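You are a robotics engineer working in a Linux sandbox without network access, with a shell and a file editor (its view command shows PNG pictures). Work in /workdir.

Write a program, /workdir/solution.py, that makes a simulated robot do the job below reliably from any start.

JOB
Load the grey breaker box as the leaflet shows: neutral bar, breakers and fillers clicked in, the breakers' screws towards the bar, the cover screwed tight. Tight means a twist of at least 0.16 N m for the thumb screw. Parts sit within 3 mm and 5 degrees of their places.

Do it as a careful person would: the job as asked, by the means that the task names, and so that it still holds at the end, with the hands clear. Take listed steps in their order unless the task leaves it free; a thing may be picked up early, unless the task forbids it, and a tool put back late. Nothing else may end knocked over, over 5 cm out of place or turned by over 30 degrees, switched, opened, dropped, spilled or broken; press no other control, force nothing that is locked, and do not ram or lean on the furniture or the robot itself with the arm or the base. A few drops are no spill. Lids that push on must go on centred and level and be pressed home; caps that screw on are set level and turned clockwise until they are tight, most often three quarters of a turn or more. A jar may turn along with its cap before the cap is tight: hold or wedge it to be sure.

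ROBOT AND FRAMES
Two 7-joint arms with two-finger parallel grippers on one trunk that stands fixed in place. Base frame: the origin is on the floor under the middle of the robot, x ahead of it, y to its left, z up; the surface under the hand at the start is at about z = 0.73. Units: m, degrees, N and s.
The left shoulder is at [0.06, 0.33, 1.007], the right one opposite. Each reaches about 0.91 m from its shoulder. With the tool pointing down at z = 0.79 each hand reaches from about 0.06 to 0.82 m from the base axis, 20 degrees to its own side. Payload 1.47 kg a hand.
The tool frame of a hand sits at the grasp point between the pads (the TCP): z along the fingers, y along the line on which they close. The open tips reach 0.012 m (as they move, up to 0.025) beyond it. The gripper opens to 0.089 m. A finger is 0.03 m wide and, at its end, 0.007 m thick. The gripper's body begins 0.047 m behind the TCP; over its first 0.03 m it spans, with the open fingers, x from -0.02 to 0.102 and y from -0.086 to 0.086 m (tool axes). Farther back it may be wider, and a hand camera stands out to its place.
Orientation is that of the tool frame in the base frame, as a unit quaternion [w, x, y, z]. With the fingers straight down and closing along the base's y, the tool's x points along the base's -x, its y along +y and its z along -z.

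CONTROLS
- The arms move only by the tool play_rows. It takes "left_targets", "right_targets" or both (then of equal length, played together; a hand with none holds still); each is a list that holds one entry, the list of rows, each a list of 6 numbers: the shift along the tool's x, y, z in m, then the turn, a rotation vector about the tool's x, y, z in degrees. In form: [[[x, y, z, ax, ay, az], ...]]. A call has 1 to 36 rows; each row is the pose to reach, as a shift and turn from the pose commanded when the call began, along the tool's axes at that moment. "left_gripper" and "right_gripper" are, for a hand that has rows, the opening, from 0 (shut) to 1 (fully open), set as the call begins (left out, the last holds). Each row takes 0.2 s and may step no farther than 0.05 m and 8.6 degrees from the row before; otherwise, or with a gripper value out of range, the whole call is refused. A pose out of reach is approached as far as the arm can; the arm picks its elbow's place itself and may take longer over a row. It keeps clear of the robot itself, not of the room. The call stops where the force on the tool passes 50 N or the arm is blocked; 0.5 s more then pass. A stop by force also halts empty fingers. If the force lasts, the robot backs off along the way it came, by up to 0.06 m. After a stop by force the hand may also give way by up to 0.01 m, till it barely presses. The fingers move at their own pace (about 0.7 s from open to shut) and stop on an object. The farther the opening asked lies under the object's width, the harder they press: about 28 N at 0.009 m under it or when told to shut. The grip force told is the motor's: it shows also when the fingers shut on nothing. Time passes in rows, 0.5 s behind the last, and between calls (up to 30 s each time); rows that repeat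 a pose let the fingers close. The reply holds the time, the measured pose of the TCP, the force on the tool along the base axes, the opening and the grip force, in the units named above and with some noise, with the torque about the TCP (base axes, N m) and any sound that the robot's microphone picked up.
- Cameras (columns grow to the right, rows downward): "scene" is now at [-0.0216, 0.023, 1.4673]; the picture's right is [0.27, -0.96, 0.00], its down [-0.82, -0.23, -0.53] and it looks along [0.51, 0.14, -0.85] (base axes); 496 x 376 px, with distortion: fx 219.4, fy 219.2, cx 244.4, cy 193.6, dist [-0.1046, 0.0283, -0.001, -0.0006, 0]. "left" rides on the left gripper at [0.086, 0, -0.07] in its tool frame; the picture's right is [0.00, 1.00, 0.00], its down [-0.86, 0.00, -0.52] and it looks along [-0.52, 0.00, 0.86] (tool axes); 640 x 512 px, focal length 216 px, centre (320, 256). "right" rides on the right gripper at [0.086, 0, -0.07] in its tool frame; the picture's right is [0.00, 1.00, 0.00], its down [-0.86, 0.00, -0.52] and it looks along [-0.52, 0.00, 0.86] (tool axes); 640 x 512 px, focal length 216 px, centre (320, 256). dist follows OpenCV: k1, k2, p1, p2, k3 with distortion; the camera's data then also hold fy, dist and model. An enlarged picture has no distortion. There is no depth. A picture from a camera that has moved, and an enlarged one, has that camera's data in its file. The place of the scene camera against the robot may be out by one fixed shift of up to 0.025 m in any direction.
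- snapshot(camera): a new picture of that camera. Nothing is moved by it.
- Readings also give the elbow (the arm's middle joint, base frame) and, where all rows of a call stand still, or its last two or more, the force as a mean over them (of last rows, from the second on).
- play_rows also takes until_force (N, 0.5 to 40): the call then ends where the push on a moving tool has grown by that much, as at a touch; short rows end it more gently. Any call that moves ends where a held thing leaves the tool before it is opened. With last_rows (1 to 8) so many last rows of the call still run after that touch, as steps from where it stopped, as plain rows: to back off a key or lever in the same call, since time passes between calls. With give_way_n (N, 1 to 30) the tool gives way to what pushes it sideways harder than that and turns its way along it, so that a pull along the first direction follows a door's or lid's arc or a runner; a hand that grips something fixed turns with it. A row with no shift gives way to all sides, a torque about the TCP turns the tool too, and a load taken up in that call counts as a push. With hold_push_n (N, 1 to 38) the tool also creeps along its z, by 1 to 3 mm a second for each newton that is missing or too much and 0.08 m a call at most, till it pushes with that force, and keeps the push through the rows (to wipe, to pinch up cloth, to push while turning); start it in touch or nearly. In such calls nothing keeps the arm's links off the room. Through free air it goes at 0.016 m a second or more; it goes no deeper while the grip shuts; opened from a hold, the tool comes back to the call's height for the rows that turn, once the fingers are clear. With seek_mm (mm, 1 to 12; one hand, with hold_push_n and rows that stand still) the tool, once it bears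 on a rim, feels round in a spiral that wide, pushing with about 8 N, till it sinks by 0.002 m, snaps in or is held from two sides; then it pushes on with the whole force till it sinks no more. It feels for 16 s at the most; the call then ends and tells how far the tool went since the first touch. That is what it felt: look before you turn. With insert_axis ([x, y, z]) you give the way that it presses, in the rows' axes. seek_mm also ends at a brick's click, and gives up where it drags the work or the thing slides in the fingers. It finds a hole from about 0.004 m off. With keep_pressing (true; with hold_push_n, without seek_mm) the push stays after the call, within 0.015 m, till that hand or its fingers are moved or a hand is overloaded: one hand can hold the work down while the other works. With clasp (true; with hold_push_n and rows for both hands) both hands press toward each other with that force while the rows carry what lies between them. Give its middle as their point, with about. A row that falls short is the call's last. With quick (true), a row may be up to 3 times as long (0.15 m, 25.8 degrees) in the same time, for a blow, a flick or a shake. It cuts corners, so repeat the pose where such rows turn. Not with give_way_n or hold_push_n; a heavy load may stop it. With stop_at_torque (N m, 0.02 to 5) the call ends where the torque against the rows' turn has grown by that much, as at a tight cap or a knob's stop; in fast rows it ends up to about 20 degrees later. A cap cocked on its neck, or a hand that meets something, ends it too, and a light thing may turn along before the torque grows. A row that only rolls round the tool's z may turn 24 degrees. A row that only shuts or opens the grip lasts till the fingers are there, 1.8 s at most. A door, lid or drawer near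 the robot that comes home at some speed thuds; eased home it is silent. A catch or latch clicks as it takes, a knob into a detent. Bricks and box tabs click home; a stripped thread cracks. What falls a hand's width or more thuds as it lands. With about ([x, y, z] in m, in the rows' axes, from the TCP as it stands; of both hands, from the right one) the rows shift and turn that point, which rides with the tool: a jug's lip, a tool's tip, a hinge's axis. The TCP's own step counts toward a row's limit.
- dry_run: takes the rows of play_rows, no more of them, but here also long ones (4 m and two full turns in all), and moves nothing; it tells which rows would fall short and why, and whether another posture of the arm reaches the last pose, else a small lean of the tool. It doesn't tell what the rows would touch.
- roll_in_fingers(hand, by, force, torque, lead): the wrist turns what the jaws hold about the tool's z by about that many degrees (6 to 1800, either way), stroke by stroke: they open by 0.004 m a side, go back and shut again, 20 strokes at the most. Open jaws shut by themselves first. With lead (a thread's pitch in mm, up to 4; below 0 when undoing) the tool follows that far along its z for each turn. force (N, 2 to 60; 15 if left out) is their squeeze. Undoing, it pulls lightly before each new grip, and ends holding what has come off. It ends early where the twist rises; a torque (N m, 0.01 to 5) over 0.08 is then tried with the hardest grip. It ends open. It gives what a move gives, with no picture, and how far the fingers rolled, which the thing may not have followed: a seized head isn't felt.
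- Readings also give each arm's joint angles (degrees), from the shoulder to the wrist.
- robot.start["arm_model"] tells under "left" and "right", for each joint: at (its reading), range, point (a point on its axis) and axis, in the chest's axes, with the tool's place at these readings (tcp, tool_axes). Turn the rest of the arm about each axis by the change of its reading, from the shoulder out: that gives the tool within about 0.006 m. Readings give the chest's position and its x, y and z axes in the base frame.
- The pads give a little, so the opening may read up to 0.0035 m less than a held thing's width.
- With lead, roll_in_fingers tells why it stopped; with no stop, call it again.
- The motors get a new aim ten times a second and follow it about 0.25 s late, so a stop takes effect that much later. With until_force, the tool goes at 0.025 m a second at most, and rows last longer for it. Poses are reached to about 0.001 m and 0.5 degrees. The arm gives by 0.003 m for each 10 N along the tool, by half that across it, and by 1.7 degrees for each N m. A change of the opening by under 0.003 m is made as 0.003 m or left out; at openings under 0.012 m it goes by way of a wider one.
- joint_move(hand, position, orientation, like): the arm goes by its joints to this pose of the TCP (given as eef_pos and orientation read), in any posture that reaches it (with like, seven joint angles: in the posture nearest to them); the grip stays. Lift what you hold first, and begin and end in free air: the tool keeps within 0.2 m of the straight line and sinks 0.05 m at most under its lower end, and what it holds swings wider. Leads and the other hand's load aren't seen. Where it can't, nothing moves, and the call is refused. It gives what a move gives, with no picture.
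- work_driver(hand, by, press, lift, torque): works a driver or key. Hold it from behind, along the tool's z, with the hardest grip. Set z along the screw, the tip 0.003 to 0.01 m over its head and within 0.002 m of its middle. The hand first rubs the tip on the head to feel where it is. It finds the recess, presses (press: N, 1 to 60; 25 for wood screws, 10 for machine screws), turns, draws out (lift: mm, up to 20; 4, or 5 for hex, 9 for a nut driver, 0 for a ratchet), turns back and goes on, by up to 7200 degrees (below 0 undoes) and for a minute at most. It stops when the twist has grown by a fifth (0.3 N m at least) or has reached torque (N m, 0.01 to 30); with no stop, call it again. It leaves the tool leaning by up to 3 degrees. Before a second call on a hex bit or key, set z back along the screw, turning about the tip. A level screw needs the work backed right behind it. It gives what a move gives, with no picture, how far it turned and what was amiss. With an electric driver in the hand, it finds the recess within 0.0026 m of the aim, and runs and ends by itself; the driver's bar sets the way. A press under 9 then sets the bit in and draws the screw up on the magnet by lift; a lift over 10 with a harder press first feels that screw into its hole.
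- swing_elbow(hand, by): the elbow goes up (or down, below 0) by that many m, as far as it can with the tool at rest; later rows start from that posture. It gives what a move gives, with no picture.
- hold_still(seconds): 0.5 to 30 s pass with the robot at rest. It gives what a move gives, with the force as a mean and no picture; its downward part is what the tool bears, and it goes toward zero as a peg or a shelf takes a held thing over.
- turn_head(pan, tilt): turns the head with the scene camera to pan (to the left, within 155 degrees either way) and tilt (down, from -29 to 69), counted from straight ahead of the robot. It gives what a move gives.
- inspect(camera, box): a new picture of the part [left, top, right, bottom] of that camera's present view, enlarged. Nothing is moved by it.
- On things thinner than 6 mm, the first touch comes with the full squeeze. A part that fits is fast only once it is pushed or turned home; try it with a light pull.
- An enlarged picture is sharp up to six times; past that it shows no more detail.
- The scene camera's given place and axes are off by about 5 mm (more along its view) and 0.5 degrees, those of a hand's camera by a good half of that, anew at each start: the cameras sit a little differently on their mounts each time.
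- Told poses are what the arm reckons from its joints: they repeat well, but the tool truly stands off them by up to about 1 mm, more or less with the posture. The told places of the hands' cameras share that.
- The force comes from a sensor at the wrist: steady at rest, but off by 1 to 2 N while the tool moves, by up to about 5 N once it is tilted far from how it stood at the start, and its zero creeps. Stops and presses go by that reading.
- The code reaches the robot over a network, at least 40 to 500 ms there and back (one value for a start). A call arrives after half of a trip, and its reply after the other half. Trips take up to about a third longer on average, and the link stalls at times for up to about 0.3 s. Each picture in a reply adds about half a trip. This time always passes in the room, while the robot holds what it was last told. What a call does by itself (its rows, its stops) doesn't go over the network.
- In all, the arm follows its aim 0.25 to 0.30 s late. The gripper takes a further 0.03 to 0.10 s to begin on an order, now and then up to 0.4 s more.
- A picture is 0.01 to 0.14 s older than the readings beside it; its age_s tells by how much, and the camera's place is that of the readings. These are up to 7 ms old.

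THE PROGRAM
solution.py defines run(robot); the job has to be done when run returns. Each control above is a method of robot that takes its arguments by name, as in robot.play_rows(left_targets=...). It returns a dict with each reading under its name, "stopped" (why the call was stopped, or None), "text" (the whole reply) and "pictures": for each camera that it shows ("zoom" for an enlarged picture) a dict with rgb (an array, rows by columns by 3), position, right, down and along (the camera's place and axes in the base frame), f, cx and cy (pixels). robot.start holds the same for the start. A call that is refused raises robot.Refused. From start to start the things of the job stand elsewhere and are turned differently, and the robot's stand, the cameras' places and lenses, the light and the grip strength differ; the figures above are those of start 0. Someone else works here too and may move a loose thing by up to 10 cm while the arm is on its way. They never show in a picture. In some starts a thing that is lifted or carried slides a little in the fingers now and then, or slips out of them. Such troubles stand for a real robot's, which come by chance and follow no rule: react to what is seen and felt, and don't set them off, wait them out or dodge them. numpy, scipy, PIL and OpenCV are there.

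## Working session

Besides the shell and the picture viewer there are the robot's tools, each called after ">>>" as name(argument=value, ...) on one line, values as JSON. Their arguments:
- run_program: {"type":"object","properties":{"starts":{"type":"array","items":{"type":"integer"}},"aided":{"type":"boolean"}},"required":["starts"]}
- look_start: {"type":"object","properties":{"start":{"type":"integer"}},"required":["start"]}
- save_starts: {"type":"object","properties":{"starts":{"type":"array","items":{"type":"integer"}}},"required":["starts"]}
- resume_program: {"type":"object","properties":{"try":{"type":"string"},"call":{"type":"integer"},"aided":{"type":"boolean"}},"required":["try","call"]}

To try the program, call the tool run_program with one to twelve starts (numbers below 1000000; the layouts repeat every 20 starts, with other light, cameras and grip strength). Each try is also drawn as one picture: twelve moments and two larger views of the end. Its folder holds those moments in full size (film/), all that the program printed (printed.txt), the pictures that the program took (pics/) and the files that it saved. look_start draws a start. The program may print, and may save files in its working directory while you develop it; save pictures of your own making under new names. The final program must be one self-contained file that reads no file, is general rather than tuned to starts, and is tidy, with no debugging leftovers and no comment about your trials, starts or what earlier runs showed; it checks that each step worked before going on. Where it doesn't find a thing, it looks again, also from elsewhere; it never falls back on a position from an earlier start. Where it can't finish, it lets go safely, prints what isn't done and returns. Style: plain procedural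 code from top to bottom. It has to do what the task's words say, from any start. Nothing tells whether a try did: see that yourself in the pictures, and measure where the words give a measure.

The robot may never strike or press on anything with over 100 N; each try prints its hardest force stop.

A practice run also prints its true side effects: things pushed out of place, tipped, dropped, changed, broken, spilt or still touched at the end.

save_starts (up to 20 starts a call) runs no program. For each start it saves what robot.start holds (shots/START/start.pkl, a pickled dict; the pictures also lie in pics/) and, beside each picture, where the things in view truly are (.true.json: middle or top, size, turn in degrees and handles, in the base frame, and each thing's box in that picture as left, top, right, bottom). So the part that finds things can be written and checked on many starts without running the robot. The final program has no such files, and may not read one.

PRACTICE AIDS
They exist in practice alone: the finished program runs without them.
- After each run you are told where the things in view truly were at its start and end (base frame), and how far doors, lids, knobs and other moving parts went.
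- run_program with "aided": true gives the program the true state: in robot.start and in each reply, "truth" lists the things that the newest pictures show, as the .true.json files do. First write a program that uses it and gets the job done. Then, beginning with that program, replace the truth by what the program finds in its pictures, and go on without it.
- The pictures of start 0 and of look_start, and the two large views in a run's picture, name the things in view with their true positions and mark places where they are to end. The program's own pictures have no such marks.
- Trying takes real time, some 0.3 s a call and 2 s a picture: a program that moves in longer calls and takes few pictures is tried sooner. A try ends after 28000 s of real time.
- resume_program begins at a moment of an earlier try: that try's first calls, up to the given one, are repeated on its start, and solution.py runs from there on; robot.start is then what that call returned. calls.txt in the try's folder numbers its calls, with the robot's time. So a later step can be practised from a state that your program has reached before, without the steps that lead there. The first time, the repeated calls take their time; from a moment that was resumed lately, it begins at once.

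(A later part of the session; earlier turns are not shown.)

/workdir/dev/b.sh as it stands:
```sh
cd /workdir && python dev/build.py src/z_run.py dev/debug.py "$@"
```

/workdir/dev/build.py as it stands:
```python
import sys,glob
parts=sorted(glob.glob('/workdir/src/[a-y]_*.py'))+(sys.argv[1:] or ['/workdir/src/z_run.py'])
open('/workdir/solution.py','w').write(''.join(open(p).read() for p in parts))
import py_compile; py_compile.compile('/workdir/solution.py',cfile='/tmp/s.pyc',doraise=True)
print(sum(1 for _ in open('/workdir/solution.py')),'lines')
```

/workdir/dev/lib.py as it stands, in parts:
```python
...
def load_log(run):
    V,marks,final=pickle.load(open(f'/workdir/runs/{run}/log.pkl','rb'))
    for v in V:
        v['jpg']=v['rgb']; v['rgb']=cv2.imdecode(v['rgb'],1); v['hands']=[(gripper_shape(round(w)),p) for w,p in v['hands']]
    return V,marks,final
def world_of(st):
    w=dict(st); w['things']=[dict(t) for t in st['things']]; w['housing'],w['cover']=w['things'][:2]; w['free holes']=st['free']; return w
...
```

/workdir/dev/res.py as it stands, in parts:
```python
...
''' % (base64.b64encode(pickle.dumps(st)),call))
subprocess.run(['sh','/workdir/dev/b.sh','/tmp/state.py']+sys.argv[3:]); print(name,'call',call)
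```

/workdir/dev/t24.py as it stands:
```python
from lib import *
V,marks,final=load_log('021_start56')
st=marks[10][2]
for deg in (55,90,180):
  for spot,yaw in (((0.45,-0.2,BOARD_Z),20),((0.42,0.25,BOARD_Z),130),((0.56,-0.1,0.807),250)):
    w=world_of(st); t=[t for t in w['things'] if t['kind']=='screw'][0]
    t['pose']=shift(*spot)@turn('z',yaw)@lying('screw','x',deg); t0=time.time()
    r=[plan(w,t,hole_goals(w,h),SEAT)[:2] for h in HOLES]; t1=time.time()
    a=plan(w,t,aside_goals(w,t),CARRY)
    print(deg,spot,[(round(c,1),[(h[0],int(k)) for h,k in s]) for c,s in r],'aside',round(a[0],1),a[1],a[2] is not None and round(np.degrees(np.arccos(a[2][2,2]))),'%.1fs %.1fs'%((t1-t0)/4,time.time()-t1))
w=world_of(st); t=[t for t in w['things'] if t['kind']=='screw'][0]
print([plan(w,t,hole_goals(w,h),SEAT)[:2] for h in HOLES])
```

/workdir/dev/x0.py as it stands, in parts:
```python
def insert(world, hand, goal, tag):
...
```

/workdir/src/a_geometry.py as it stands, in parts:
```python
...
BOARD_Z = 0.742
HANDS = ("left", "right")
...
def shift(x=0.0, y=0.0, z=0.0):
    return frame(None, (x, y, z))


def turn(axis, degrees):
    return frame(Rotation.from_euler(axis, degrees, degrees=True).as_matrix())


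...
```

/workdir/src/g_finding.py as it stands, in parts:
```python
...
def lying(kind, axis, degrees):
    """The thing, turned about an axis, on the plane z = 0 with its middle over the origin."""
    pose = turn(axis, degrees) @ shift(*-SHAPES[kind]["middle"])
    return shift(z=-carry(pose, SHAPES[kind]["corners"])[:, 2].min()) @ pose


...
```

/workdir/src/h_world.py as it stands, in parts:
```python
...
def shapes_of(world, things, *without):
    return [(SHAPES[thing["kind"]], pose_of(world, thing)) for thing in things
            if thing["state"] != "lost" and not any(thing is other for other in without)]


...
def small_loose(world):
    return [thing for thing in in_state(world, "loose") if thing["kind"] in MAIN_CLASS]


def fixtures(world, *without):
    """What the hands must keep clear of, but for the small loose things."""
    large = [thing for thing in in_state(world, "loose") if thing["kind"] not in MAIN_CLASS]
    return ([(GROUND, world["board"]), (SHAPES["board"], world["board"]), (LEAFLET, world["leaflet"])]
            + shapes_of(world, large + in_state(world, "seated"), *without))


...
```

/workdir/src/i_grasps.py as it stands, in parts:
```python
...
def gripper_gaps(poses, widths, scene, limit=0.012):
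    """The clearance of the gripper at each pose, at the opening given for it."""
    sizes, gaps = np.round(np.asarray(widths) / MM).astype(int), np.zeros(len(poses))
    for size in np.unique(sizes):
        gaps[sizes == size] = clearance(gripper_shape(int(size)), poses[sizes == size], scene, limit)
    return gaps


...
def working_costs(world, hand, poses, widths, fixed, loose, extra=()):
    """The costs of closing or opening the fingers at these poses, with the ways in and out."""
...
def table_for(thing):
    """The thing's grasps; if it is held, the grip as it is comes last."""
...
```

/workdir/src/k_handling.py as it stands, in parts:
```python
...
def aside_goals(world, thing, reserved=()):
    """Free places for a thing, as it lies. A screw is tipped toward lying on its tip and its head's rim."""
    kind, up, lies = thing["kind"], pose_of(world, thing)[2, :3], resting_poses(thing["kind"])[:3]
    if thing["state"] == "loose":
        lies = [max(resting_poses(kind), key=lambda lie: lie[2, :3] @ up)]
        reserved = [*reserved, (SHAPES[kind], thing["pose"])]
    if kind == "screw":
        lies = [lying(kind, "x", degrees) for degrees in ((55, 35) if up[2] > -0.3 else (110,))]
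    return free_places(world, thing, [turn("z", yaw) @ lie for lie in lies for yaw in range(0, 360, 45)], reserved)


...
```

```bash
cd /workdir; cat src/e_motion.py src/f_looking.py src/g_finding.py
```

```text
# ---------------------------------------------------------------- moving the arms

SHOULDERS = {"left": np.array([0.06, 0.33, 1.007]), "right": np.array([0.06, -0.33, 1.007])}
FULL_WIDTH = 0.0888


def act(world, control, **arguments):
    reply = getattr(world["robot"], control)(**arguments)
    world["readings"].update(reply)
    heard = reply["text"].partition("heard:")[2].partition("\n")[0]
    world["snaps"] += heard.count("snap")
    world["pops"] += heard.count("pop")
    return reply


def reading(world, hand, name):
    return np.array(world["readings"][f"{hand}_{name}"])


def tool(world, hand):
    axes = Rotation.from_quat(reading(world, hand, "orientation"), scalar_first=True).as_matrix()
    return frame(axes, reading(world, hand, "eef_pos"))


def wrist_state(hand, poses):
    """About how far the arm is stretched (m) and how its last joint stands (degrees) at these poses."""
    axis = poses[..., :3, 2]
    out = poses[..., :3, 3] - 0.247 * axis - SHOULDERS[hand]
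    across = unit(out - (out * axis).sum(-1, keepdims=True) * axis)
    roll = np.arctan2((across * poses[..., :3, 1]).sum(-1), (across * poses[..., :3, 0]).sum(-1))
    return np.linalg.norm(out - 0.076 * across, axis=-1), (SIDE[hand] * np.degrees(roll) + 185) % 360 - 180


def leaning(direction):
    """The least turn that takes the downward direction to this one."""
    axis = np.cross((0.0, 0.0, -1.0), direction)
    return Rotation.from_rotvec(unit(axis) * np.arctan2(np.linalg.norm(axis), -direction[2])).as_matrix()


def way(start, goal, roll=0.0, step=0.045):
    """Poses along the straight line; the tool rolls the way round that comes nearest to roll."""
    swings = [leaning(pose[:3, 2]) for pose in (start, goal)]
    first, last = (heading(swing.T @ pose[:3, :3] @ DOWN[:3, :3]) for swing, pose in zip(swings, (start, goal)))
    roll += (last - first - roll + 180) % 360 - 180
    swing = rotation_vector(swings[0].T @ swings[1])
    count = int(np.ceil(max(np.linalg.norm(goal[:3, 3] - start[:3, 3]) / step,
                            np.hypot(1.3 * np.degrees(np.linalg.norm(swing)), roll) / 7.5, 1)))
    return [frame(swings[0] @ Rotation.from_rotvec(share * swing).as_matrix(),
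                  start[:3, 3] + share * (goal[:3, 3] - start[:3, 3])) @ turn("z", first + share * roll) @ DOWN
            for share in np.arange(1, count + 1) / count]


def roll_to(world, hand, goal):
    """About how far the tool must roll to reach the goal within the range of its last joint."""
    return SIDE[hand] * (wrist_state(hand, goal)[1] - reading(world, hand, "joint angles")[6])


def rows_for(start, poses):
    steps = inverse(start) @ np.array(poses)
    return [np.hstack([steps[:, :3, 3], np.degrees(rotation_vector(steps[:, :3, :3]))]).round(5).tolist()]


def follow(world, ways, rest=2, **options):
    """Plays the poses given for one hand or both, with some rows of rest. Gives the last reply."""
    length = max(len(poses) for poses in ways.values()) + rest
    ways = {hand: poses + poses[-1:] * (length - len(poses)) for hand, poses in ways.items()}
    for part in np.array_split(np.arange(length), (length + 21) // 22):
        rows = {f"{hand}_targets": rows_for(tool(world, hand), poses[part[0]:part[-1] + 1])
                for hand, poses in ways.items()}
        reply = act(world, "play_rows", **rows, **options)
        if reply["stopped"]:
            break
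    return reply


def move(world, goals, step=0.045, **options):
    """Moves one hand or both straight to their goals."""
    return follow(world, {hand: way(tool(world, hand), goal, roll_to(world, hand, goal), step)
                          for hand, goal in goals.items()}, **options)


def set_fingers(world, widths):
    orders = {f"{hand}_gripper": float(np.clip(width / FULL_WIDTH, 0, 1)) for hand, width in widths.items()}
    return act(world, "play_rows", **{f"{hand}_targets": [[[0.0] * 6] * 3] for hand in widths}, **orders)


# ---------------------------------------------------------------- taking pictures

CAMERA = frame([[0.0, -0.856, -0.517], [1.0, 0.0, 0.0], [0.0, -0.517, 0.856]], (0.086, 0.0, -0.070))


def hand_shapes(world):
    return [(gripper_shape(round(reading(world, hand, "grip_width") / MM)), tool(world, hand)) for hand in HANDS]


def look(world, hand, target=None, radius=0.0):
    """A picture from the hand's camera; with a target, enlarged to the ball of that radius about it."""
    if target is None:
        picture = act(world, "snapshot", camera=hand)["pictures"][hand]
    else:
        lens = {"camera": tool(world, hand) @ CAMERA @ world["mounts"][hand], "f": world["focus"][hand],
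                "centre": np.array([320.0, 256.0])}
        spot, depth = pixels(lens, np.asarray(target))
        half = np.clip(1.3 * radius * lens["f"] * (1 + ((spot - lens["centre"]) ** 2).sum() / lens["f"] ** 2) ** 0.7
                       / max(depth, 0.02), 55, 315) * np.array([1.0, 0.8])
        corner = np.clip(spot - half, 0, 2 * (lens["centre"] - half))
        box = [int(edge) for edge in np.r_[corner, corner + 2 * half]]
        picture = act(world, "inspect", camera=hand, box=box)["pictures"]["zoom"]
    axes = Rotation.from_matrix(np.c_[picture["right"], picture["down"], picture["along"]]).as_matrix()
    told = frame(axes, picture["position"])
    return {"rgb": np.asarray(picture["rgb"]), "hand": hand, "told": told, "camera": told @ world["mounts"][hand],
            "f": picture["f"], "centre": np.array([picture["cx"], picture["cy"]]) - 0.5, "blurred": {},
            "hands": hand_shapes(world)}


def hovering(x, y, z, yaw, tip=0.0):
    """The tool pointing down at a point, its camera toward the robot at yaw 0; tip lifts the camera's gaze."""
    return shift(x, y, z) @ turn("z", yaw) @ turn("y", tip) @ DOWN


def first_stops():
    return [(hovering(0.52, left, 0.99, 270, 10), hovering(0.52, right, 0.99, 90, 10))
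            for left, right in ((0.16, -0.34), (0.34, -0.17), (0.54, 0.0))]


def board_stops(board):
    """Stops that show the near half of the board from two more sides."""
    def over(along, back, z, yaw, tip):
        x, y, _ = carry(board, (along, back, 0.0))
        return hovering(min(x, 0.56), y, z, yaw, tip)
    pairs = (-0.08, 0.36), (0.10, 0.54), (0.28, 0.72)
    return ([(over(left, -0.17, 0.95, 180, 12), over(right, -0.17, 0.95, 180, 12)) for left, right in pairs]
            + [(over(left, -0.10, 0.95, 90, 8), over(right, -0.10, 0.95, 270, 8))
               for left, right in ((0.20, 0.70), (0.02, 0.52), (-0.16, 0.34))])


# ---------------------------------------------------------------- finding the things

def sampled(view, image, points):
    """The image's values where a grid of points shows in the view, and whether it shows there."""
    spots, depth = pixels(view, points)
    values = cv2.remap(image, np.clip(spots, -9, 9999).astype(np.float32), None, cv2.INTER_LINEAR)
    return values, in_picture(view, spots, depth, 1)


def backdrop(view, scene):
    """For each pixel the index of the known thing that it shows (the hands come last) and its colour."""
    rows, columns = view["rgb"].shape[:2]
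    grid = np.stack(np.meshgrid(np.arange(1.5, columns, 4), np.arange(1.5, rows, 4)), -1)
    rays = np.dstack([(grid - view["centre"]) / view["f"], np.ones(grid.shape[:2])]).reshape(-1, 3)
    things, _, colours, _ = first_hits(scene + view["hands"], view["camera"][:3, 3],
                                       unit(rays) @ view["camera"][:3, :3].T)
    return [np.kron(found.reshape(grid.shape[:2]), np.ones((4, 4), int)) for found in (things, colours)]


def grown(mask, size):
    return cv2.dilate(mask.astype(np.uint8), np.ones((size, size), np.uint8)) > 0


def find_large(kind, views, fittings=()):
    """Looks over the whole table for the housing, with its fittings, or the cover. Gives the pose and its match."""
    form, cell = SHAPES[kind], 0.004
    foot, level, half = {"housing": (BOARD_Z, 0.012, (0.140, 0.050)),
                         "cover": (BOARD_Z + 0.014, COVER_TOP * MM, (0.160, 0.085))}[kind]
    corner = np.array([0.0, -0.6])
    xs, ys = np.meshgrid(*(low + np.arange(0, 1.3, cell) for low in corner))
    points = np.dstack([xs, ys, np.full(xs.shape, foot + level)])
    total, weight = np.zeros(points.shape), np.full(xs.shape, 1e-9)
    for view in views:
        clear = ~grown(backdrop(view, [])[0] >= 0, 9)
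        features = colour_features(cv2.blur(view["rgb"], (3, 3)).astype(np.float32))
        values, shows = sampled(view, np.dstack([features - np.median(features[clear], 0), clear]), points)
        sight = view["camera"][:3, 3] - points
        share = shows * (values[..., 3] > 0.99) * unit(sight)[..., 2] ** 14
        total += values[..., :3] * share[..., None]
        weight += share
    plan = (total / weight[..., None] * CHROMA_WEIGHT).astype(np.float32)
    counts = np.round(np.divide(half, cell)).astype(int)
    xs, ys = np.meshgrid(*(np.arange(-count, count + 1) * cell for count in counts))
    rays = unit(np.c_[xs.ravel(), ys.ravel(), np.full(xs.size, level - 5.0)])
    colours = first_hits([(form, np.eye(4)), *fittings], np.array([0.0, 0.0, 5.0]), rays)[2]
    pattern = COLOUR_TABLE[colours] * CHROMA_WEIGHT
    pattern = cv2.blur(pattern.reshape(*xs.shape, 3).astype(np.float32), (2, 2))
    guesses = []
    for yaw in range(0, 360, 3):
        warp = cv2.getRotationMatrix2D((len(plan) / 2, len(plan) / 2), yaw, 1.0)
        scores = cv2.matchTemplate(cv2.warpAffine(plan, warp, plan.shape[:2]), pattern, cv2.TM_CCOEFF_NORMED)
        _, score, _, spot = cv2.minMaxLoc(np.where(np.abs(scores) < 0.999, scores, 0))
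        place = corner + cell * (cv2.invertAffineTransform(warp) @ np.r_[spot + counts, 1.0])
        guesses.append((score, shift(*place, foot) @ turn("z", yaw)))
    best = max(guesses, key=lambda guess: guess[0])[1]
    flipped = best @ shift(y=2 * SLOT_Y * MM) @ turn("z", 180)
    pose, match = max((fit(form, pose, views, [], ABOUT_RESTING, (14, 9, 6, 4), fittings)
                       for pose in (best, flipped)), key=lambda found: found[1])
    return shift(*pose[:2, 3], foot) @ turn("z", heading(pose)), match


CLASSES = ("black", "white", "red", "blue", "green", "any")
MAIN_CLASS = {"green": "green", "red": "red", "blue": "blue", "bar": "white", "screw": "black", "filler": "black"}
VOXEL = 0.004
VOXEL_CORNER = np.array([-0.30, -0.32, -0.010])
VOXEL_COUNTS = (276, 116, 26)
RACK_TIP = 0.007
RESTING_TURNS = {"breaker": [("x", 0), ("y", 90), ("y", -90), ("x", 90), ("x", -90), ("x", 130), ("x", -130)],
                 "bar": [("x", 0), ("x", 90), ("x", 180)], "screw": [("x", 55), ("x", 90), ("x", 180)],
                 "filler": [("x", 0), ("x", 180), ("x", 131), ("y", 108)]}


def ramp(values, low, high):
    return np.clip((values - low) / (high - low), 0, 1)


def likeness(view, scene):
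    """How much each pixel looks like each class, and (last) whether it is clear of known things.

    The scene begins with the board, whose colour is the measure for the others.
    """
    things, colours = backdrop(view, scene)
    features = colour_features(cv2.blur(view["rgb"], (2, 2)).astype(np.float32))
    bare = colours == COLOUR_INDEX["board"]
    if bare.mean() < 0.03:
        return np.zeros((*bare.shape, 7), np.float32)
    light, red, blue = np.moveaxis(features + COLOURS["board"] - np.median(features[bare], 0), 2, 0)
    vivid = [ramp(red + blue, 0.2, 0.45) * ramp(red, 0.3, 0.5), ramp(blue - red, 0.2, 0.5) * ramp(blue, 0.05, 0.25),
             ramp(-red - blue, 0.3, 0.55) * ramp(-red, 0.05, 0.2)]
    plain = (1 - np.max(vivid, 0)) * np.maximum(ramp(red - blue, 0.42, 0.28), ramp(light, 3.9, 3.6))
    maps = [plain * ramp(light, 5.1, 4.9), plain * ramp(light, 5.3, 5.6), *vivid]
    maps += [np.minimum(sum(maps), 1), np.ones(light.shape)]
    return (np.dstack(maps) * ~grown(things > 0, 5)[..., None]).astype(np.float32)


def voxel_points(indices):
    return VOXEL_CORNER + VOXEL * np.asarray(indices)


def vote(views, scene):
    """For each voxel over the board, the share of the views in which it looks like each class."""
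    points = carry(scene[0][1], voxel_points(np.moveaxis(np.indices(VOXEL_COUNTS), 0, -1)))
    points = points.reshape(VOXEL_COUNTS[0], -1, 3).astype(np.float32)
    total = np.zeros((*points.shape[:2], 7), np.float32)
    for view in views:
        values, shows = sampled(view, likeness(view, scene), points)
        nearness = 0.06 / (((points - view["camera"][:3, 3].astype(np.float32)) ** 2).sum(2) + 0.02)
        total += values * (shows * nearness)[..., None]
    return np.moveaxis(total[..., :6] / (total[..., 6:] + 0.15), 2, 0).reshape(6, *VOXEL_COUNTS).copy()


def depth_in(form, points):
    """How far the points lie outside each of the shape's solids (below 0: inside)."""
    return (np.tensordot(points, form["planes"][..., :3], (1, 2)) + form["planes"][..., 3]).max(2)


def lying(kind, axis, degrees):
    """The thing, turned about an axis, on the plane z = 0 with its middle over the origin."""
    pose = turn(axis, degrees) @ shift(*-SHAPES[kind]["middle"])
    return shift(z=-carry(pose, SHAPES[kind]["corners"])[:, 2].min()) @ pose


@functools.cache
def resting_poses(kind):
    """The ways in which the thing can rest; the last for a screw is standing in the rack."""
    poses = [lying(kind, *lie) for lie in RESTING_TURNS.get(kind, RESTING_TURNS["breaker"])]
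    return poses + [shift(z=RACK_TIP)] if kind == "screw" else poses


@functools.cache
def stencil(kind):
    """Points in and round the thing, the class to read at each and its weight in the score."""
    form = SHAPES[kind]
    points = form["middle"] + np.random.default_rng(0).uniform(-1.2, 1.2, (60000, 3)) * form["radius"]
    depths = depth_in(form, points)
    colours, depths = form["colours"][depths.argmin(1)], depths.min(1)
    groups = [(points[(depths < -MM) & (colours == COLOUR_INDEX[name])][:70], CLASSES.index(name), 0.5)
              for name in {MAIN_CLASS[kind], "white" if kind == "bar" else "black"}]
    groups += [(points[depths < -MM][:100], 5, 1.5 - 0.5 * len(groups)),
               (points[(depths > 3 * MM) & (depths < 8 * MM)][:160], 5, -1.0)]
    return (np.vstack([spots for spots, _, _ in groups]),
            np.concatenate([np.full(len(spots), index) for spots, index, _ in groups]),
            np.concatenate([np.full(len(spots), weight / len(spots)) for spots, _, weight in groups]))


def best_lies(kind, votes, voxel):
    """The scores and poses (board frame) of the best lie near a voxel, for each way of resting."""
    points, classes, weights = stencil(kind)
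    reach = int(SHAPES[kind]["radius"] / VOXEL * 0.7) + 2
    offsets = np.array([(x, y, 0) for x in range(-reach, reach + 1) for y in range(-reach, reach + 1)])
    strides = np.array(votes.strides) // votes.itemsize
    lies = []
    for resting in resting_poses(kind):
        poses = [shift(*voxel_points(voxel)[:2]) @ turn("z", yaw) @ resting for yaw in range(0, 360, 10)]
        cells = np.round((np.array([carry(pose, points) for pose in poses]) - VOXEL_CORNER) / VOXEL).astype(int)
        above = cells[0, :, 2] >= 3
        balanced = np.where(weights < 0, weights * above / above[weights < 0].mean(), weights)
        flat = cells @ strides[1:] + classes * strides[0]
        scores = votes.take(flat[:, None] + (offsets @ strides[1:])[:, None], mode="clip") @ balanced
        yaw, offset = np.unravel_index(scores.argmax(), scores.shape)
        lies.append((scores.max(), shift(*VOXEL * offsets[offset]) @ poses[yaw]))
    return sorted(lies, key=lambda lie: -lie[0])


def peaks(heat, count):
    found = []
    for _ in range(count):
        found.append(np.unravel_index(heat.argmax(), heat.shape))
        x, y, _ = found[-1]
        heat[max(x - 8, 0):x + 9, max(y - 8, 0):y + 9] = 0
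    return found


def fit_resting(form, poses, views, scene):
    """The best fit from these resting poses; a leaning one where that is clearly better."""
    pose, match = max((fit(form, pose, views, scene, RESTING) for pose in poses), key=lambda found: found[1])
    bar = form is SHAPES["bar"]
    if match > (0.6 if bar else 0.8) or match < 0.15:
        return pose, match
    play = stiffness((30, 30, 30), (0.02 if bar else 30, 30, 30), pose[:3, :3])
    leant, better = fit(form, pose, views, scene, play, (9, 7, 5, 4, 3, 2, 1.5))
    return (leant, better) if better > match + 0.08 and apart(leant, pose)[1] > 3 else (pose, match)


def find_loose(wanted, views, scene):
    """Looks for things of the wanted kinds beside those of the scene. Gives (kind, pose) for each one found."""
    votes, board = vote(views, scene), scene[0][1]
    wanted, scene, found = list(wanted), list(scene), []
    for least in (0.6, 0.4):
        for kind in (kind for kind in MAIN_CLASS if kind in wanted):
            form = SHAPES[kind]
            heat = votes[CLASSES.index(MAIN_CLASS[kind])] * votes[5] ** 3
            heat = gaussian_filter(heat, 1.2) - gaussian_filter(heat, (6, 6, 1.2))
            guesses = [best_lies(kind, votes, voxel) for voxel in peaks(heat, wanted.count(kind) + 5)]
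            for lies in sorted(guesses, key=lambda lies: -lies[0][0]):
                poses = [board @ pose for score, pose in lies[:3] if score > max(lies[0][0] - 0.12, 0.3)]
                if kind not in wanted or not poses or clearance(form, poses[0], scene[1:])[0] < -0.008:
                    continue
                if kind == "bar":
                    poses = [pose @ shift(x=along) for pose in poses for along in (-0.01, 0.0, 0.01)]
                near = [view for view in views if in_picture(view, *pixels(view, carry(poses[0], form["middle"])))]
                pose, match = fit_resting(form, poses, near, scene)
                if match > (least if MAIN_CLASS[kind] == "black" else 0.4):
                    wanted.remove(kind)
                    found.append((kind, pose))
                    scene.append((form, pose))
                    erase(votes, form, inverse(board) @ pose)
    return found


def find_on_cover(kind, face, views, scene):
    """Looks for a black thing at the darkest spot over the cover's face. Gives its pose and match."""
    xs, ys = np.meshgrid(np.arange(-0.165, 0.166, 0.003), np.arange(-0.09, 0.091, 0.003))
    points, total = carry(face, np.dstack([xs, ys, np.full(xs.shape, 0.008)])), 0.0
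    for view in views:
        pale = ~grown(~np.isin(backdrop(view, scene)[1], (COLOUR_INDEX["grey"], COLOUR_INDEX["white"])), 5)
        light = colour_features(view["rgb"].astype(np.float32))[..., 0]
        dark = pale & (light < np.median(light[pale] if pale.any() else light) - 0.5)
        values, shows = sampled(view, np.dstack([dark, pale]).astype(np.float32), points)
        total += values * shows[..., None]
    heat = gaussian_filter(total[..., 0] / (total[..., 1] + 1), 2)
    spot = points[np.unravel_index(heat.argmax(), heat.shape)]
    if heat.max() < 0.4:
        return face, 0.0
    near = sorted(views, key=lambda view: np.linalg.norm(view["camera"][:3, 3] - spot))[:5]
    poses = [shift(*spot[:2], face[2, 3]) @ turn("z", yaw) @ lying(kind, *lie)
             for lie in RESTING_TURNS[kind] for yaw in range(0, 360, 30)]
    return fit_resting(SHAPES[kind], poses, near, scene)


def erase(votes, form, pose):
    """Takes the votes out that a thing found explains."""
    low = np.round((carry(pose, form["middle"]) - VOXEL_CORNER) / VOXEL).astype(int) - 17
    cells = np.clip(np.indices((35, 35, 35)).reshape(3, -1).T + low, 0, np.array(VOXEL_COUNTS) - 1)
    inside = depth_in(form, carry(inverse(pose), voxel_points(cells))).min(1) < 4 * MM
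    votes[(slice(None), *cells[inside].T)] = 0


def brightness(kind, pose, points, view, scene):
    """The log brightness at points (mm) of a thing; nan where something other than its small features hides them."""
    points, origin = carry(pose, np.multiply(points, MM)), view["camera"][:3, 3]
    colours, shows = sampled(view, view["rgb"], points)
    sight = (points - origin).reshape(-1, 3)
    things, solids, _, distance = first_hits([(SHAPES[kind], pose)] + scene + view["hands"], origin, unit(sight))
    free = (distance > np.linalg.norm(sight, axis=1)) | ((things == 0) & (solids >= (1 if kind == "bar" else 2)))
    return np.where(shows & free.reshape(shows.shape), np.log(colours.max(2) + 6.0), np.nan)


def telltale(kind, pose, view, scene):
    """How much the view speaks for the thing being this way round, by its screws and its toggle."""
    if kind == "bar":
        along = np.arange(-46.4, 46.3, 0.725)
        light = brightness(kind, pose, [[(x, y, 17.3) for x in along] for y in (-2, 0, 2)], view, scene)
        light = light[np.isfinite(light).mean(1) > 0.6]
        if not len(light):
            return 0.0
        wave = np.nan_to_num(light - np.nanmean(light, 1, keepdims=True)) * np.exp(2j * np.pi * along / 11.6)
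        return 10 * abs(wave.mean()) - 0.2
    poles = (-PITCH / 2, PITCH / 2) if kind == "green" else (0.0,)
    pairs = [((x + aside, -30, 47), (x + aside, 30, 47)) for x in poles for aside in (-2, 2)]
    pairs += [((x + aside, -7.5, 69), (x + aside, 7.5, 69)) for x in poles for aside in (-5, 5)]
    light = brightness(kind, pose, pairs, view, scene)
    return np.nan_to_num(np.clip(light[:, 0] - light[:, 1], -0.7, 0.7)).mean()


def right_way_round(kind, pose, views, scene, margin):
    """The pose, or its look-alike half a turn on where the views speak for that by more than margin."""
    if kind == "bar":
        other = pose @ shift(z=0.016) @ turn("x", 180)
    elif kind in BREAKERS:
        other = pose @ turn("z", 180)
    else:
        return pose
    gain = sum(telltale(kind, other, view, scene) - telltale(kind, pose, view, scene) for view in views)
    return other if gain > margin else pose
```

```bash
cd /workdir; sh dev/b.sh; cat dev/lib.py | head -80; cat > dev/t25.py <<'E'
from lib import *
V,marks,final=load_log('021_start56')
st=marks[10][2]
w=world_of(st); t=[t for t in w['things'] if t['kind']=='screw'][0]
t['pose']=shift(0.42,0.25,BOARD_Z)@turn('z',130)@lying('screw','x',180)
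poses,widths,costs,uses=table_for(t)
fixed,loose=fixtures(w,t),shapes_of(w,small_loose(w),t)
for hand in HANDS:
    b=costs+working_costs(w,hand,t['pose']@poses,widths,fixed,loose)
    print(hand,[(k,round(b[k],1)) for k in np.flatnonzero(np.isfinite(b))])
for k in range(0,len(poses),6):
    p=t['pose']@poses[k]
    print(k,np.round(p[:3,2],2),np.round(gripper_gaps(p[None],widths[k:k+1],fixed)*1000,1),np.round(gripper_gaps(p[None],widths[k:k+1]+0.012,fixed)*1000,1))
E
cd dev; python t25.py
```

```text
2099 lines
import glob, pickle, json, time, sys
for _f in sorted(glob.glob('/workdir/src/[a-y]_*.py')): exec(compile(open(_f).read(), _f, 'exec'))
from PIL import Image, ImageDraw
np.set_printoptions(precision=4,suppress=True,linewidth=200)
_G={}
def oldview(p,mount=np.eye(4)):
    R=np.c_[p['right'],p['down'],p['along']]; u,s,v=np.linalg.svd(R); told=frame(u@v,p['position'])
    hands=[]
    for o in HANDS:
        w=round(p[o+'_w'],3)
        if w not in _G: _G[w]=gripper_shape(round(w*1000))
        hands.append((_G[w],frame(p[o+'_pose'][1],p[o+'_pose'][0])))
    return dict(rgb=p['rgb'],told=told,camera=told@mount,f=p['f'],centre=np.array([p['cx'],p['cy']])-0.5,blurred={},hands=hands,hand=p['hand'],tag=p['tag'])
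def draw(view,scene,sc=1,reach=0.003,found=True):
    I=Image.fromarray(view['rgb']); I=I.resize((int(I.width*sc),int(I.height*sc)),Image.BICUBIC); d=ImageDraw.Draw(I)
    for i,(form,pose) in enumerate(scene):
        f=probe(form,pose,view,scene[:i]+scene[i+1:],reach)
        if not f: continue
        uv=(pixels(view,f['points'])[0]+0.5)*sc
        fl=np.maximum(0.35*MM,0.55*f['pixel'])
        m=(np.sqrt(f['strengths'])*np.exp(-0.5*(f['offsets']/(1.6*fl[:,None]))**2)).max(1)
        for (u,v),k in zip(uv,m): d.ellipse([u-1,v-1,u+1,v+1],fill=(0,255,0) if k>0.5 else (255,0,255))
    return I
def tile(ims,cols,out='/workdir/pics/m.png'):
    w=max(i.width for i in ims);h=max(i.height for i in ims)
    W=Image.new('RGB',(w*cols,h*((len(ims)+cols-1)//cols)))
    for k,i in enumerate(ims): W.paste(i,((k%cols)*w,(k//cols)*h))
    W.save(out)
def truth(i):
    T={}
    for c in ['scene','left','right']:
        for t in json.load(open(f'/workdir/shots/{i%20}/pics/000_{c}.true.json'))['things']: T[(t['name'],tuple(t['centre']))]=t
    return list(T.values())
def upright_t(t): return shift(*t['centre'][:2],t['foot_top_z'][0])@turn('z',t['yaw'])
def show(T): return f"{T[:3,3]*1000} rpy {Rotation.from_matrix(T[:3,:3]).as_euler('xyz',degrees=True).round(2)}"
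def edge_stats(form,pose,views,scene,reach=0.004,minn=8):
    """offsets of each model edge, by least squares over the views"""
    G={}
    for v in views:
        f=probe(form,pose,v,scene,reach)
        if not f: continue
        mer=f['strengths']*np.exp(-0.5*(f['offsets']/reach)**2); k=mer.argmax(1); r=np.arange(len(k))
        P=carry(inverse(pose),f['points']); N=f['normals']@pose[:3,:3]
        idx=[np.linalg.norm(form['samples'][:,0]-p,axis=1).argmin() for p in P]
        for j,p,n,o,m in zip(idx,P,N,f['offsets'][r,k],mer[r,k]):
            if m<0.3: continue
            t=form['samples'][j,1]; a=abs(t).argmax()
            if abs(t[a])<0.999: continue
            key=tuple('*' if b==a else round(p[b]*1000,1) for b in range(3))
            G.setdefault(key,[]).append(np.r_[n,o])
    for key,A in sorted(G.items(),key=lambda kv:str(kv[0])):
        A=np.array(A)
        if len(A)<minn: continue
        w=np.ones(len(A)); x=np.zeros(3)
        for _ in range(10):
            H=A[:,:3].T@(A[:,:3]*w[:,None])+0.02*np.eye(3); x=np.linalg.solve(H,A[:,:3].T@(w*A[:,3])); w=1/(1+((A[:,3]-A[:,:3]@x)/0.0003)**2)
        sd=0.3*np.sqrt(np.diag(np.linalg.inv(H)))
        print('  ',[float(k) if k!='*' else k for k in key],len(A),' '.join(f"{'xyz'[b]}={key[b]+x[b]*1000:.2f}({sd[b]:.1f})" for b in range(3) if key[b]!='*'))
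def mk(t,r): return frame(Rotation.from_rotvec(np.radians(r)).as_matrix(),np.array(t)/1000)
M15={'left':mk([-1.3,1.66,2.1],[-.09,.075,.015]),'right':mk([-1.54,2.27,3.67],[.134,-.242,.064])}
def crop(view,P,half,scene=(),size=400,gamma=0.75):
    uv,d=pixels(view,np.asarray(P)); w=half*view['f']/d; sc=size/2/w
    A=np.array([[sc,0,size/2-sc*uv[0]],[0,sc,size/2-sc*uv[1]]])
    im=cv2.warpAffine(view['rgb'],A,(size,size),flags=cv2.INTER_CUBIC)
    I=Image.fromarray((255*(im/255.)**gamma).astype(np.uint8)); dr=ImageDraw.Draw(I)
    scene=list(scene)
    for i,(form,pose) in enumerate(scene):
        f=probe(form,pose,view,scene[:i]+scene[i+1:],0.003)
        if not f: continue
        q=pixels(view,f['points'])[0]*sc+A[:,2]
        fl=np.maximum(0.35*MM,0.55*f['pixel'])
        m=(np.sqrt(f['strengths'])*np.exp(-0.5*(f['offsets']/(1.6*fl[:,None]))**2)).max(1)
        for (u,v),k in zip(q,m): dr.ellipse([u-1,v-1,u+1,v+1],fill=(0,255,0) if k>0.5 else (255,0,255))
    return I
def old_lying(form,x,y,yaw,side,z=0.742):
    R=turn('z',yaw)@turn('x' if form is SHAPES['bar'] else 'y',90*side); c=carry(R,form['corners']); m=carry(R,form['middle'])
    return shift(x-m[0],y-m[1],z-c[:,2].min())@R
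def best_lying(form,x,y,vs):
    res=[]
    for side in (1,-1):
left [(np.int64(60), np.float64(4.8)), (np.int64(61), np.float64(4.1)), (np.int64(62), np.float64(3.4)), (np.int64(63), np.float64(3.2)), (np.int64(64), np.float64(3.2)), (np.int64(65), np.float64(3.2)), (np.int64(66), np.float64(3.2)), (np.int64(67), np.float64(3.2)), (np.int64(68), np.float64(3.2)), (np.int64(69), np.float64(3.4)), (np.int64(70), np.float64(4.4)), (np.int64(72), np.float64(4.2)), (np.int64(73), np.float64(3.3)), (np.int64(74), np.float64(3.2)), (np.int64(75), np.float64(3.2)), (np.int64(76), np.float64(3.2)), (np.int64(77), np.float64(3.2)), (np.int64(78), np.float64(3.2)), (np.int64(79), np.float64(3.2)), (np.int64(80), np.float64(3.5)), (np.int64(81), np.float64(4.1)), (np.int64(82), np.float64(4.8))]
right [(np.int64(60), np.float64(3.5)), (np.int64(61), np.float64(3.2)), (np.int64(62), np.float64(3.2)), (np.int64(63), np.float64(3.2)), (np.int64(64), np.float64(3.2)), (np.int64(65), np.float64(3.8)), (np.int64(66), np.float64(3.7)), (np.int64(67), np.float64(4.2)), (np.int64(69), np.float64(4.7)), (np.int64(70), np.float64(3.7)), (np.int64(71), np.float64(3.8))]
0 [-0. -0.  1.] [-22.] [-21.4]
6 [-0. -0.  1.] [-22.] [-21.4]
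12 [ 0.29 -0.35  0.89] [-28.5] [-28.]
18 [ 0.29 -0.35  0.89] [-28.5] [-28.]
24 [-0.29  0.35  0.89] [-28.5] [-28.]
30 [-0.29  0.35  0.89] [-28.5] [-28.]
36 [-0.6   0.72  0.34] [-21.6] [-21.8]
42 [-0.6   0.72  0.34] [-21.6] [-21.8]
48 [ 0.6  -0.72  0.34] [-21.6] [-21.8]
54 [ 0.6  -0.72  0.34] [-21.6] [-21.8]
60 [-0.32  0.38 -0.87] [1.5] [2.]
66 [-0.32  0.38 -0.87] [1.5] [2.]
72 [ 0.32 -0.38 -0.87] [1.5] [2.]
78 [ 0.32 -0.38 -0.87] [1.5] [2.]
```

```bash
cd /workdir; python - <<'E'
import sys
sys.path.insert(0,'/workdir/dev'); from ed import *
rep('k_handling.py','''    if kind == "screw":
        lies = [lying(kind, "x", degrees) for degrees in ((55, 35) if up[2] > -0.3 else (110,))]
''','''    if kind == "screw":
        lies = [lying(kind, "x", 55), lying(kind, "x", 35)] if up[2] > -0.3 else [shift(z=0.008) @ lying(kind, "x", 110)]
''')
E
sh dev/b.sh; cd dev; python t24.py; cat x8.py | head -60; cat res.py; cat debug.py
```

```text
2099 lines
55 (0.45, -0.2, 0.742) [(inf, []), (inf, []), (inf, []), (inf, [])] aside 2.3 [('left', np.int64(51))] 55 0.4s 1.3s
55 (0.42, 0.25, 0.742) [(np.float64(6.9), [('l', 15)]), (inf, []), (np.float64(7.4), [('l', 15)]), (np.float64(6.9), [('l', 15)])] aside 1.2 [('left', np.int64(51))] 55 0.4s 1.3s
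55 (0.56, -0.1, 0.807) [(np.float64(7.4), [('l', 21)]), (np.float64(7.7), [('r', 15)]), (np.float64(7.1), [('r', 21)]), (np.float64(8.3), [('r', 15)])] aside 1.5 [('right', np.int64(57))] 55 0.5s 1.3s
90 (0.45, -0.2, 0.742) [(inf, []), (inf, []), (inf, []), (inf, [])] aside inf [] False 0.4s 1.2s
90 (0.42, 0.25, 0.742) [(inf, []), (inf, []), (inf, []), (inf, [])] aside 2.9 [('left', np.int64(51))] 55 0.4s 1.2s
90 (0.56, -0.1, 0.807) [(inf, []), (inf, []), (inf, []), (inf, [])] aside 3.1 [('right', np.int64(57))] 55 0.4s 1.2s
180 (0.45, -0.2, 0.742) [(inf, []), (inf, []), (inf, []), (inf, [])] aside inf [] False 0.4s 0.4s
180 (0.42, 0.25, 0.742) [(inf, []), (inf, []), (inf, []), (inf, [])] aside 4.1 [('left', np.int64(75))] 110 0.5s 0.5s
180 (0.56, -0.1, 0.807) [(inf, []), (inf, []), (inf, []), (inf, [])] aside 4.3 [('right', np.int64(81))] 110 0.5s 0.4s
[(np.float64(2.654565988137576), [('right', np.int64(10))]), (np.float64(2.6277869907107942), [('right', np.int64(10))]), (np.float64(2.4097571805208053), [('right', np.int64(10))]), (inf, [])]

def run(robot):
    class S:
        Refused = robot.Refused; start = dict(_ST['readings'], pictures={h: {'f': _ST['focus'][h]} for h in HANDS})
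        def __getattr__(self, n): return getattr(robot, n)
    world = new_world(robot); world['readings'].update(robot.start); hand = 'left'
    G = tool(world, hand); idle = np.array([0.4, 0.2, -0.6]); tip = shift(z=0.040)
    def say(tag):
        d = inverse(G) @ tool(world, hand); print(tag, (d[:3, 3] * 1000).round(1).tolist(), np.degrees(rotation_vector(d[:3, :3])).round(1).tolist(), (G[:3, :3].T @ (force_on(world, hand) - idle)).round(1).tolist())
    def down():
        go_straight(world, hand, shift(z=0.008) @ G); lower_to_touch(world, hand, G); say('touch'); ease_off(world, hand, idle)
    def test(tag):
        held = thread_holds(world, hand); say(tag + ' held %s' % held)
        if held:
            go_straight(world, hand, tool(world, hand) @ turn("z", -90)); print('free', comes_free(world, hand, -15))
        down()
    say('start'); look(world, hand, carry(G, (0, 0, 0.02)), 0.03)
    test('plain')
    for _ in range(3): push_step(world, hand, idle, 0.002)
    say('pushed'); ease_off(world, hand, idle); test('push')
    for a in (60, -60): go_straight(world, hand, G @ turn('z', a)); say('turned')
    go_straight(world, hand, G); test('turn')
    for axis, a in (('y', 4), ('y', -4), ('x', 4), ('x', -4)):
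        go_straight(world, hand, G @ tip @ turn(axis, a) @ inverse(tip)); say('rock %s %s' % (axis, a)); go_straight(world, hand, G); test('rock')
    look(world, hand, carry(G, (0, 0, 0.02)), 0.03)
    pickle.dump((_V, None, _state(world)), open('log.pkl', 'wb'))
# res.py RUN [mark [extra.py]]: lists the marks, or builds a solution that goes on from one
import sys,pickle,base64,subprocess
V,marks,final=pickle.load(open(f'/workdir/runs/{sys.argv[1]}/log.pkl','rb'))
if len(sys.argv)<3:
    print([(i,m[0],m[1]) for i,m in enumerate(marks)]); sys.exit()
name,call,st=marks[int(sys.argv[2])]
st['readings']={k:v for k,v in st['readings'].items()}
open('/tmp/state.py','w').write('''
import base64
_ST = pickle.loads(base64.b64decode(%r))
def _restore(w):
    w.update({k: v for k, v in _ST.items() if k not in ('readings', 'free')}); w['free holes'] = _ST['free']
    w['readings'] = dict(_ST['readings']); w['housing'], w['cover'] = w['things'][:2]
_nw = new_world
def new_world(robot):
    class S:
        Refused = robot.Refused; start = dict(_ST['readings'], pictures={h: {'f': _ST['focus'][h]} for h in HANDS})
        def __getattr__(self, n): return getattr(robot, n)
    w = _nw(S()); _restore(w); _W['n'] = %d
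    return w
def survey(world): pass
_steps_of = steps_of
def steps_of(world):
    s = _steps_of(world); n = len(in_state(world, 'seated'))
    return s[n + 1:] if n else s
''' % (base64.b64encode(pickle.dumps(st)),call))
subprocess.run(['sh','/workdir/dev/b.sh','/tmp/state.py']+sys.argv[3:]); print(name,'call',call)


# ======== dev only
import pickle, time, traceback, io, warnings
warnings.filterwarnings('ignore', message='Gimbal')
_L = open('debug.txt', 'w'); _V = []; _W = {}
def _log(*a):
    r = _W['w']['readings'] if _W else {}
    print('%6.1f' % r.get('clock', 0), *a, file=_L, flush=True)
def _p(T): return '%s %s' % (np.round(T[:3, 3] * 1000, 1).tolist(), Rotation.from_matrix(T[:3, :3]).as_euler('xyz', degrees=True).round(1).tolist())
_NAME = {id(v): k for k, v in SHAPES.items()}
def _state(w):
    return dict(things=[dict(t) for t in w['things']], readings={k: v for k, v in w['readings'].items() if k not in ('pictures', 'truth')},
                **{k: w.get(k) for k in ('board', 'leaflet', 'meeting', 'mounts', 'focus', 'searched', 'snaps', 'pops')}, barred={h: list(b) for h, b in w['barred'].items()}, free=list(w['free holes']))
_new_world = new_world
def new_world(robot):
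    _W['w'] = w = _new_world(robot); _W['n'] = 0; _W['depth'] = 0; _W['t0'] = time.time()
    dry = robot.dry_run
    class R:
        Refused = robot.Refused; start = robot.start
        def __getattr__(self, name):
            def call(**k):
                _W['n'] += 1; r = getattr(robot, name)(**k)
                if name == 'dry_run' and 'every row is in' not in r['text']: _log('    dry', r['text'][:230])
                return r
            return call
    w['robot'] = R()
    return w
_act = act
def act(world, control, **k):
    r = _act(world, control, **k)
    if control in ('snapshot', 'inspect', 'dry_run') and 'heard' not in r['text']: return r
    hs = [h for h in HANDS if h + '_targets' in k or k.get('hand') == h]
    heard = r['text'][r['text'].find('heard'):][:40].split('\n')[0] if 'heard' in r['text'] else ''
    _log('      #%d' % _W['n'], control[:4], *['%s %s F%s w%.1f q%s' % (h[0], np.round(reading(world, h, 'eef_pos') * 1000, 1).tolist(), r[h + '_contact_force'], r[h + '_grip_width'] * 1000, np.round(r[h + '_joint angles']).astype(int).tolist()) for h in hs],
         r.get('fingers rolled', ''), heard, ('STOP ' + r['stopped'][:90]) if r['stopped'] else '')
    return r
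_look = look
def look(world, hand, *a):
    v = _look(world, hand, *a); v['id'] = len(_V)
    _V.append(dict(v, rgb=cv2.imencode('.jpg', v['rgb'], [cv2.IMWRITE_JPEG_QUALITY, 95])[1], blurred={}, hands=[(float(f['box middles'][0, 1] * 2000 - 7), p) for f, p in v['hands']], state=_state(world), call=_W['n']))
    return v
_fit = fit
def fit(form, pose, views, scene, prior, *a, **k):
    P, q = _fit(form, pose, views, scene, prior, *a, **k)
    if len(views) <= 2 and (not a or q < 0.45 and a[0] == (3, 1.5)) and not (abs(prior[3:, 3:].trace() - 26271) < 50 and not a): _log('    fit', _NAME.get(id(form)), [v['id'] for v in views], '%.2f' % q, (step_between(pose, P, form['middle']) * [1e3, 1e3, 1e3, 57.3, 57.3, 57.3]).round(1).tolist(), 'quick' if a else '')
    return P, q
_rwr = right_way_round
def right_way_round(kind, pose, views, scene, margin):
    P = _rwr(kind, pose, views, scene, margin)
    if kind in BREAKERS + ('bar',) and len(views) <= 2: _log('    way', kind, [round(float(telltale(kind, pose, v, scene)), 2) for v in views], '' if P is pose else 'FLIPPED')
    return P
_plan = plan
def plan(world, thing, goals, seating, ignored=()):
    r = _plan(world, thing, goals, seating, ignored); _log('   plan', thing['kind'], thing['state'], '%.1f' % r[0], [(h[0], int(k)) for h, k in r[1]], len(ignored) or ''); return r
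def _wrap(name):
    f = globals()[name]
    def g(world, *a, **k):
        _log(name.upper(), *[x['kind'] + ' ' + _p(pose_of(world, x)) if isinstance(x, dict) and 'kind' in x and x['state'] != 'lost' else x for x in a if isinstance(x, (str, int, tuple, dict, np.integer))])
        if name in ('click_in', 'put_cover_on', 'screw_in', 'pull_housing'): _W.setdefault('marks', []).append((name, _W['n'], _state(world)))
        try: return f(world, *a, **k)
        except Mishap as m:
            if not hasattr(m, 'seen'): m.seen = 1; _log('!!!!', m)
            raise
    globals()[name] = g
for _n in 'survey search study_bar take hand_over make_way set_down hold_over lower_into press_home click_in pull_housing put_cover_on screw_in'.split(): _wrap(_n)
_run = run
def run(robot):
    try: _run(robot)
    except Exception: print(traceback.format_exc()[-1200:])
    finally:
        w = _W['w']; print('calls', _W['n'], 'views', len(_V), 'clock', w['readings']['clock'], 'real', round(time.time() - _W['t0']), 'seated', len(in_state(w, 'seated')))
        pickle.dump((_V, _W.get('marks'), _state(w)), open('log.pkl', 'wb'))

_check_grip = check_grip
def check_grip(world, thing, views):
    a = pose_of(world, thing); _check_grip(world, thing, views); d = apart(a, pose_of(world, thing), SHAPES[thing['kind']]['middle'])
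    _log('    grip', [v['id'] for v in views], '%.2f' % fit(SHAPES[thing['kind']], pose_of(world, thing), views, scene_of(world, thing), stiffness([.1]*3, [.1]*3), (1.5, 1.5))[1])
    if d[0] > 0.0025 or d[1] > 2.5: _log('    GRIP CHANGED', (step_between(a, pose_of(world, thing), SHAPES[thing['kind']]['middle']) * [1e3, 1e3, 1e3, 57.3, 57.3, 57.3]).round(1).tolist())
```

```bash
cd /workdir; python dev/res.py 021_start56 10
```

```text
2117 lines
screw_in call 445
```

>>> resume_program(try="021_start56", call=445)

```text
start 56: the program ran to its end; ended at 1799 s after 264 calls; force stops 0; side effects: none; picture: runs/026_start56/film.png
truly, at the start (base frame, m): breaker housing middle [0.597, -0.067, 0.773], turned -90.0 degrees; breaker cover middle [0.596, 0.293, 0.77], turned -90.0 degrees; neutral bar middle [0.411, 0.315, 0.747], turned 32.0 degrees; double breaker middle [0.382, 0.169, 0.767], turned 170.0 degrees; twenty amp breaker middle [0.46, -0.031, 0.754], turned 84.0 degrees; fifteen amp breaker middle [0.422, 0.088, 0.778], turned -90.0 degrees; twenty amp breaker middle [0.503, -0.388, 0.754], turned 11.0 degrees; twenty amp breaker middle [0.462, 0.152, 0.754], turned 157.0 degrees; fifteen amp breaker middle [0.359, -0.049, 0.754], turned 50.0 degrees; fifteen amp breaker middle [0.422, 0.028, 0.778], turned -90.0 degrees; filler plate middle [0.481, -0.269, 0.755], turned -104.0 degrees; filler plate middle [0.395, -0.351, 0.755], turned 26.0 degrees; thumb screw middle [0.577, -0.296, 0.761], turned -90.0 degrees; thumb screw middle [0.629, -0.295, 0.761], turned -90.0 degrees; thumb screw middle [0.577, -0.348, 0.761], turned -90.0 degrees; thumb screw middle [0.629, -0.347, 0.761], turned -90.0 degrees
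truly, at the end (base frame, m): breaker housing middle [0.598, -0.068, 0.773], turned -90.0 degrees; breaker cover middle [0.598, -0.068, 0.812], turned -90.0 degrees; double breaker middle [0.612, 0.034, 0.791], turned -90.0 degrees; twenty amp breaker middle [0.613, -0.106, 0.791], turned -90.0 degrees; fifteen amp breaker middle [0.613, -0.03, 0.791], turned -90.0 degrees; twenty amp breaker middle [0.613, -0.004, 0.791], turned -90.0 degrees; twenty amp breaker middle [0.613, -0.055, 0.791], turned -90.0 degrees; fifteen amp breaker middle [0.613, -0.157, 0.791], turned -90.0 degrees; fifteen amp breaker middle [0.613, -0.131, 0.791], turned -90.0 degrees; filler plate middle [0.613, -0.081, 0.814], turned -90.0 degrees; filler plate middle [0.614, -0.182, 0.814], turned 90.0 degrees; thumb screw middle [0.669, 0.079, 0.81], turned 155.0 degrees; thumb screw middle [0.525, 0.079, 0.81], turned 142.0 degrees; thumb screw middle [0.526, -0.215, 0.81], turned 12.0 degrees; thumb screw middle [0.67, -0.215, 0.81], turned 69.0 degrees
calls 709 views 36 clock 1799.3 real 1505 seated 15
```

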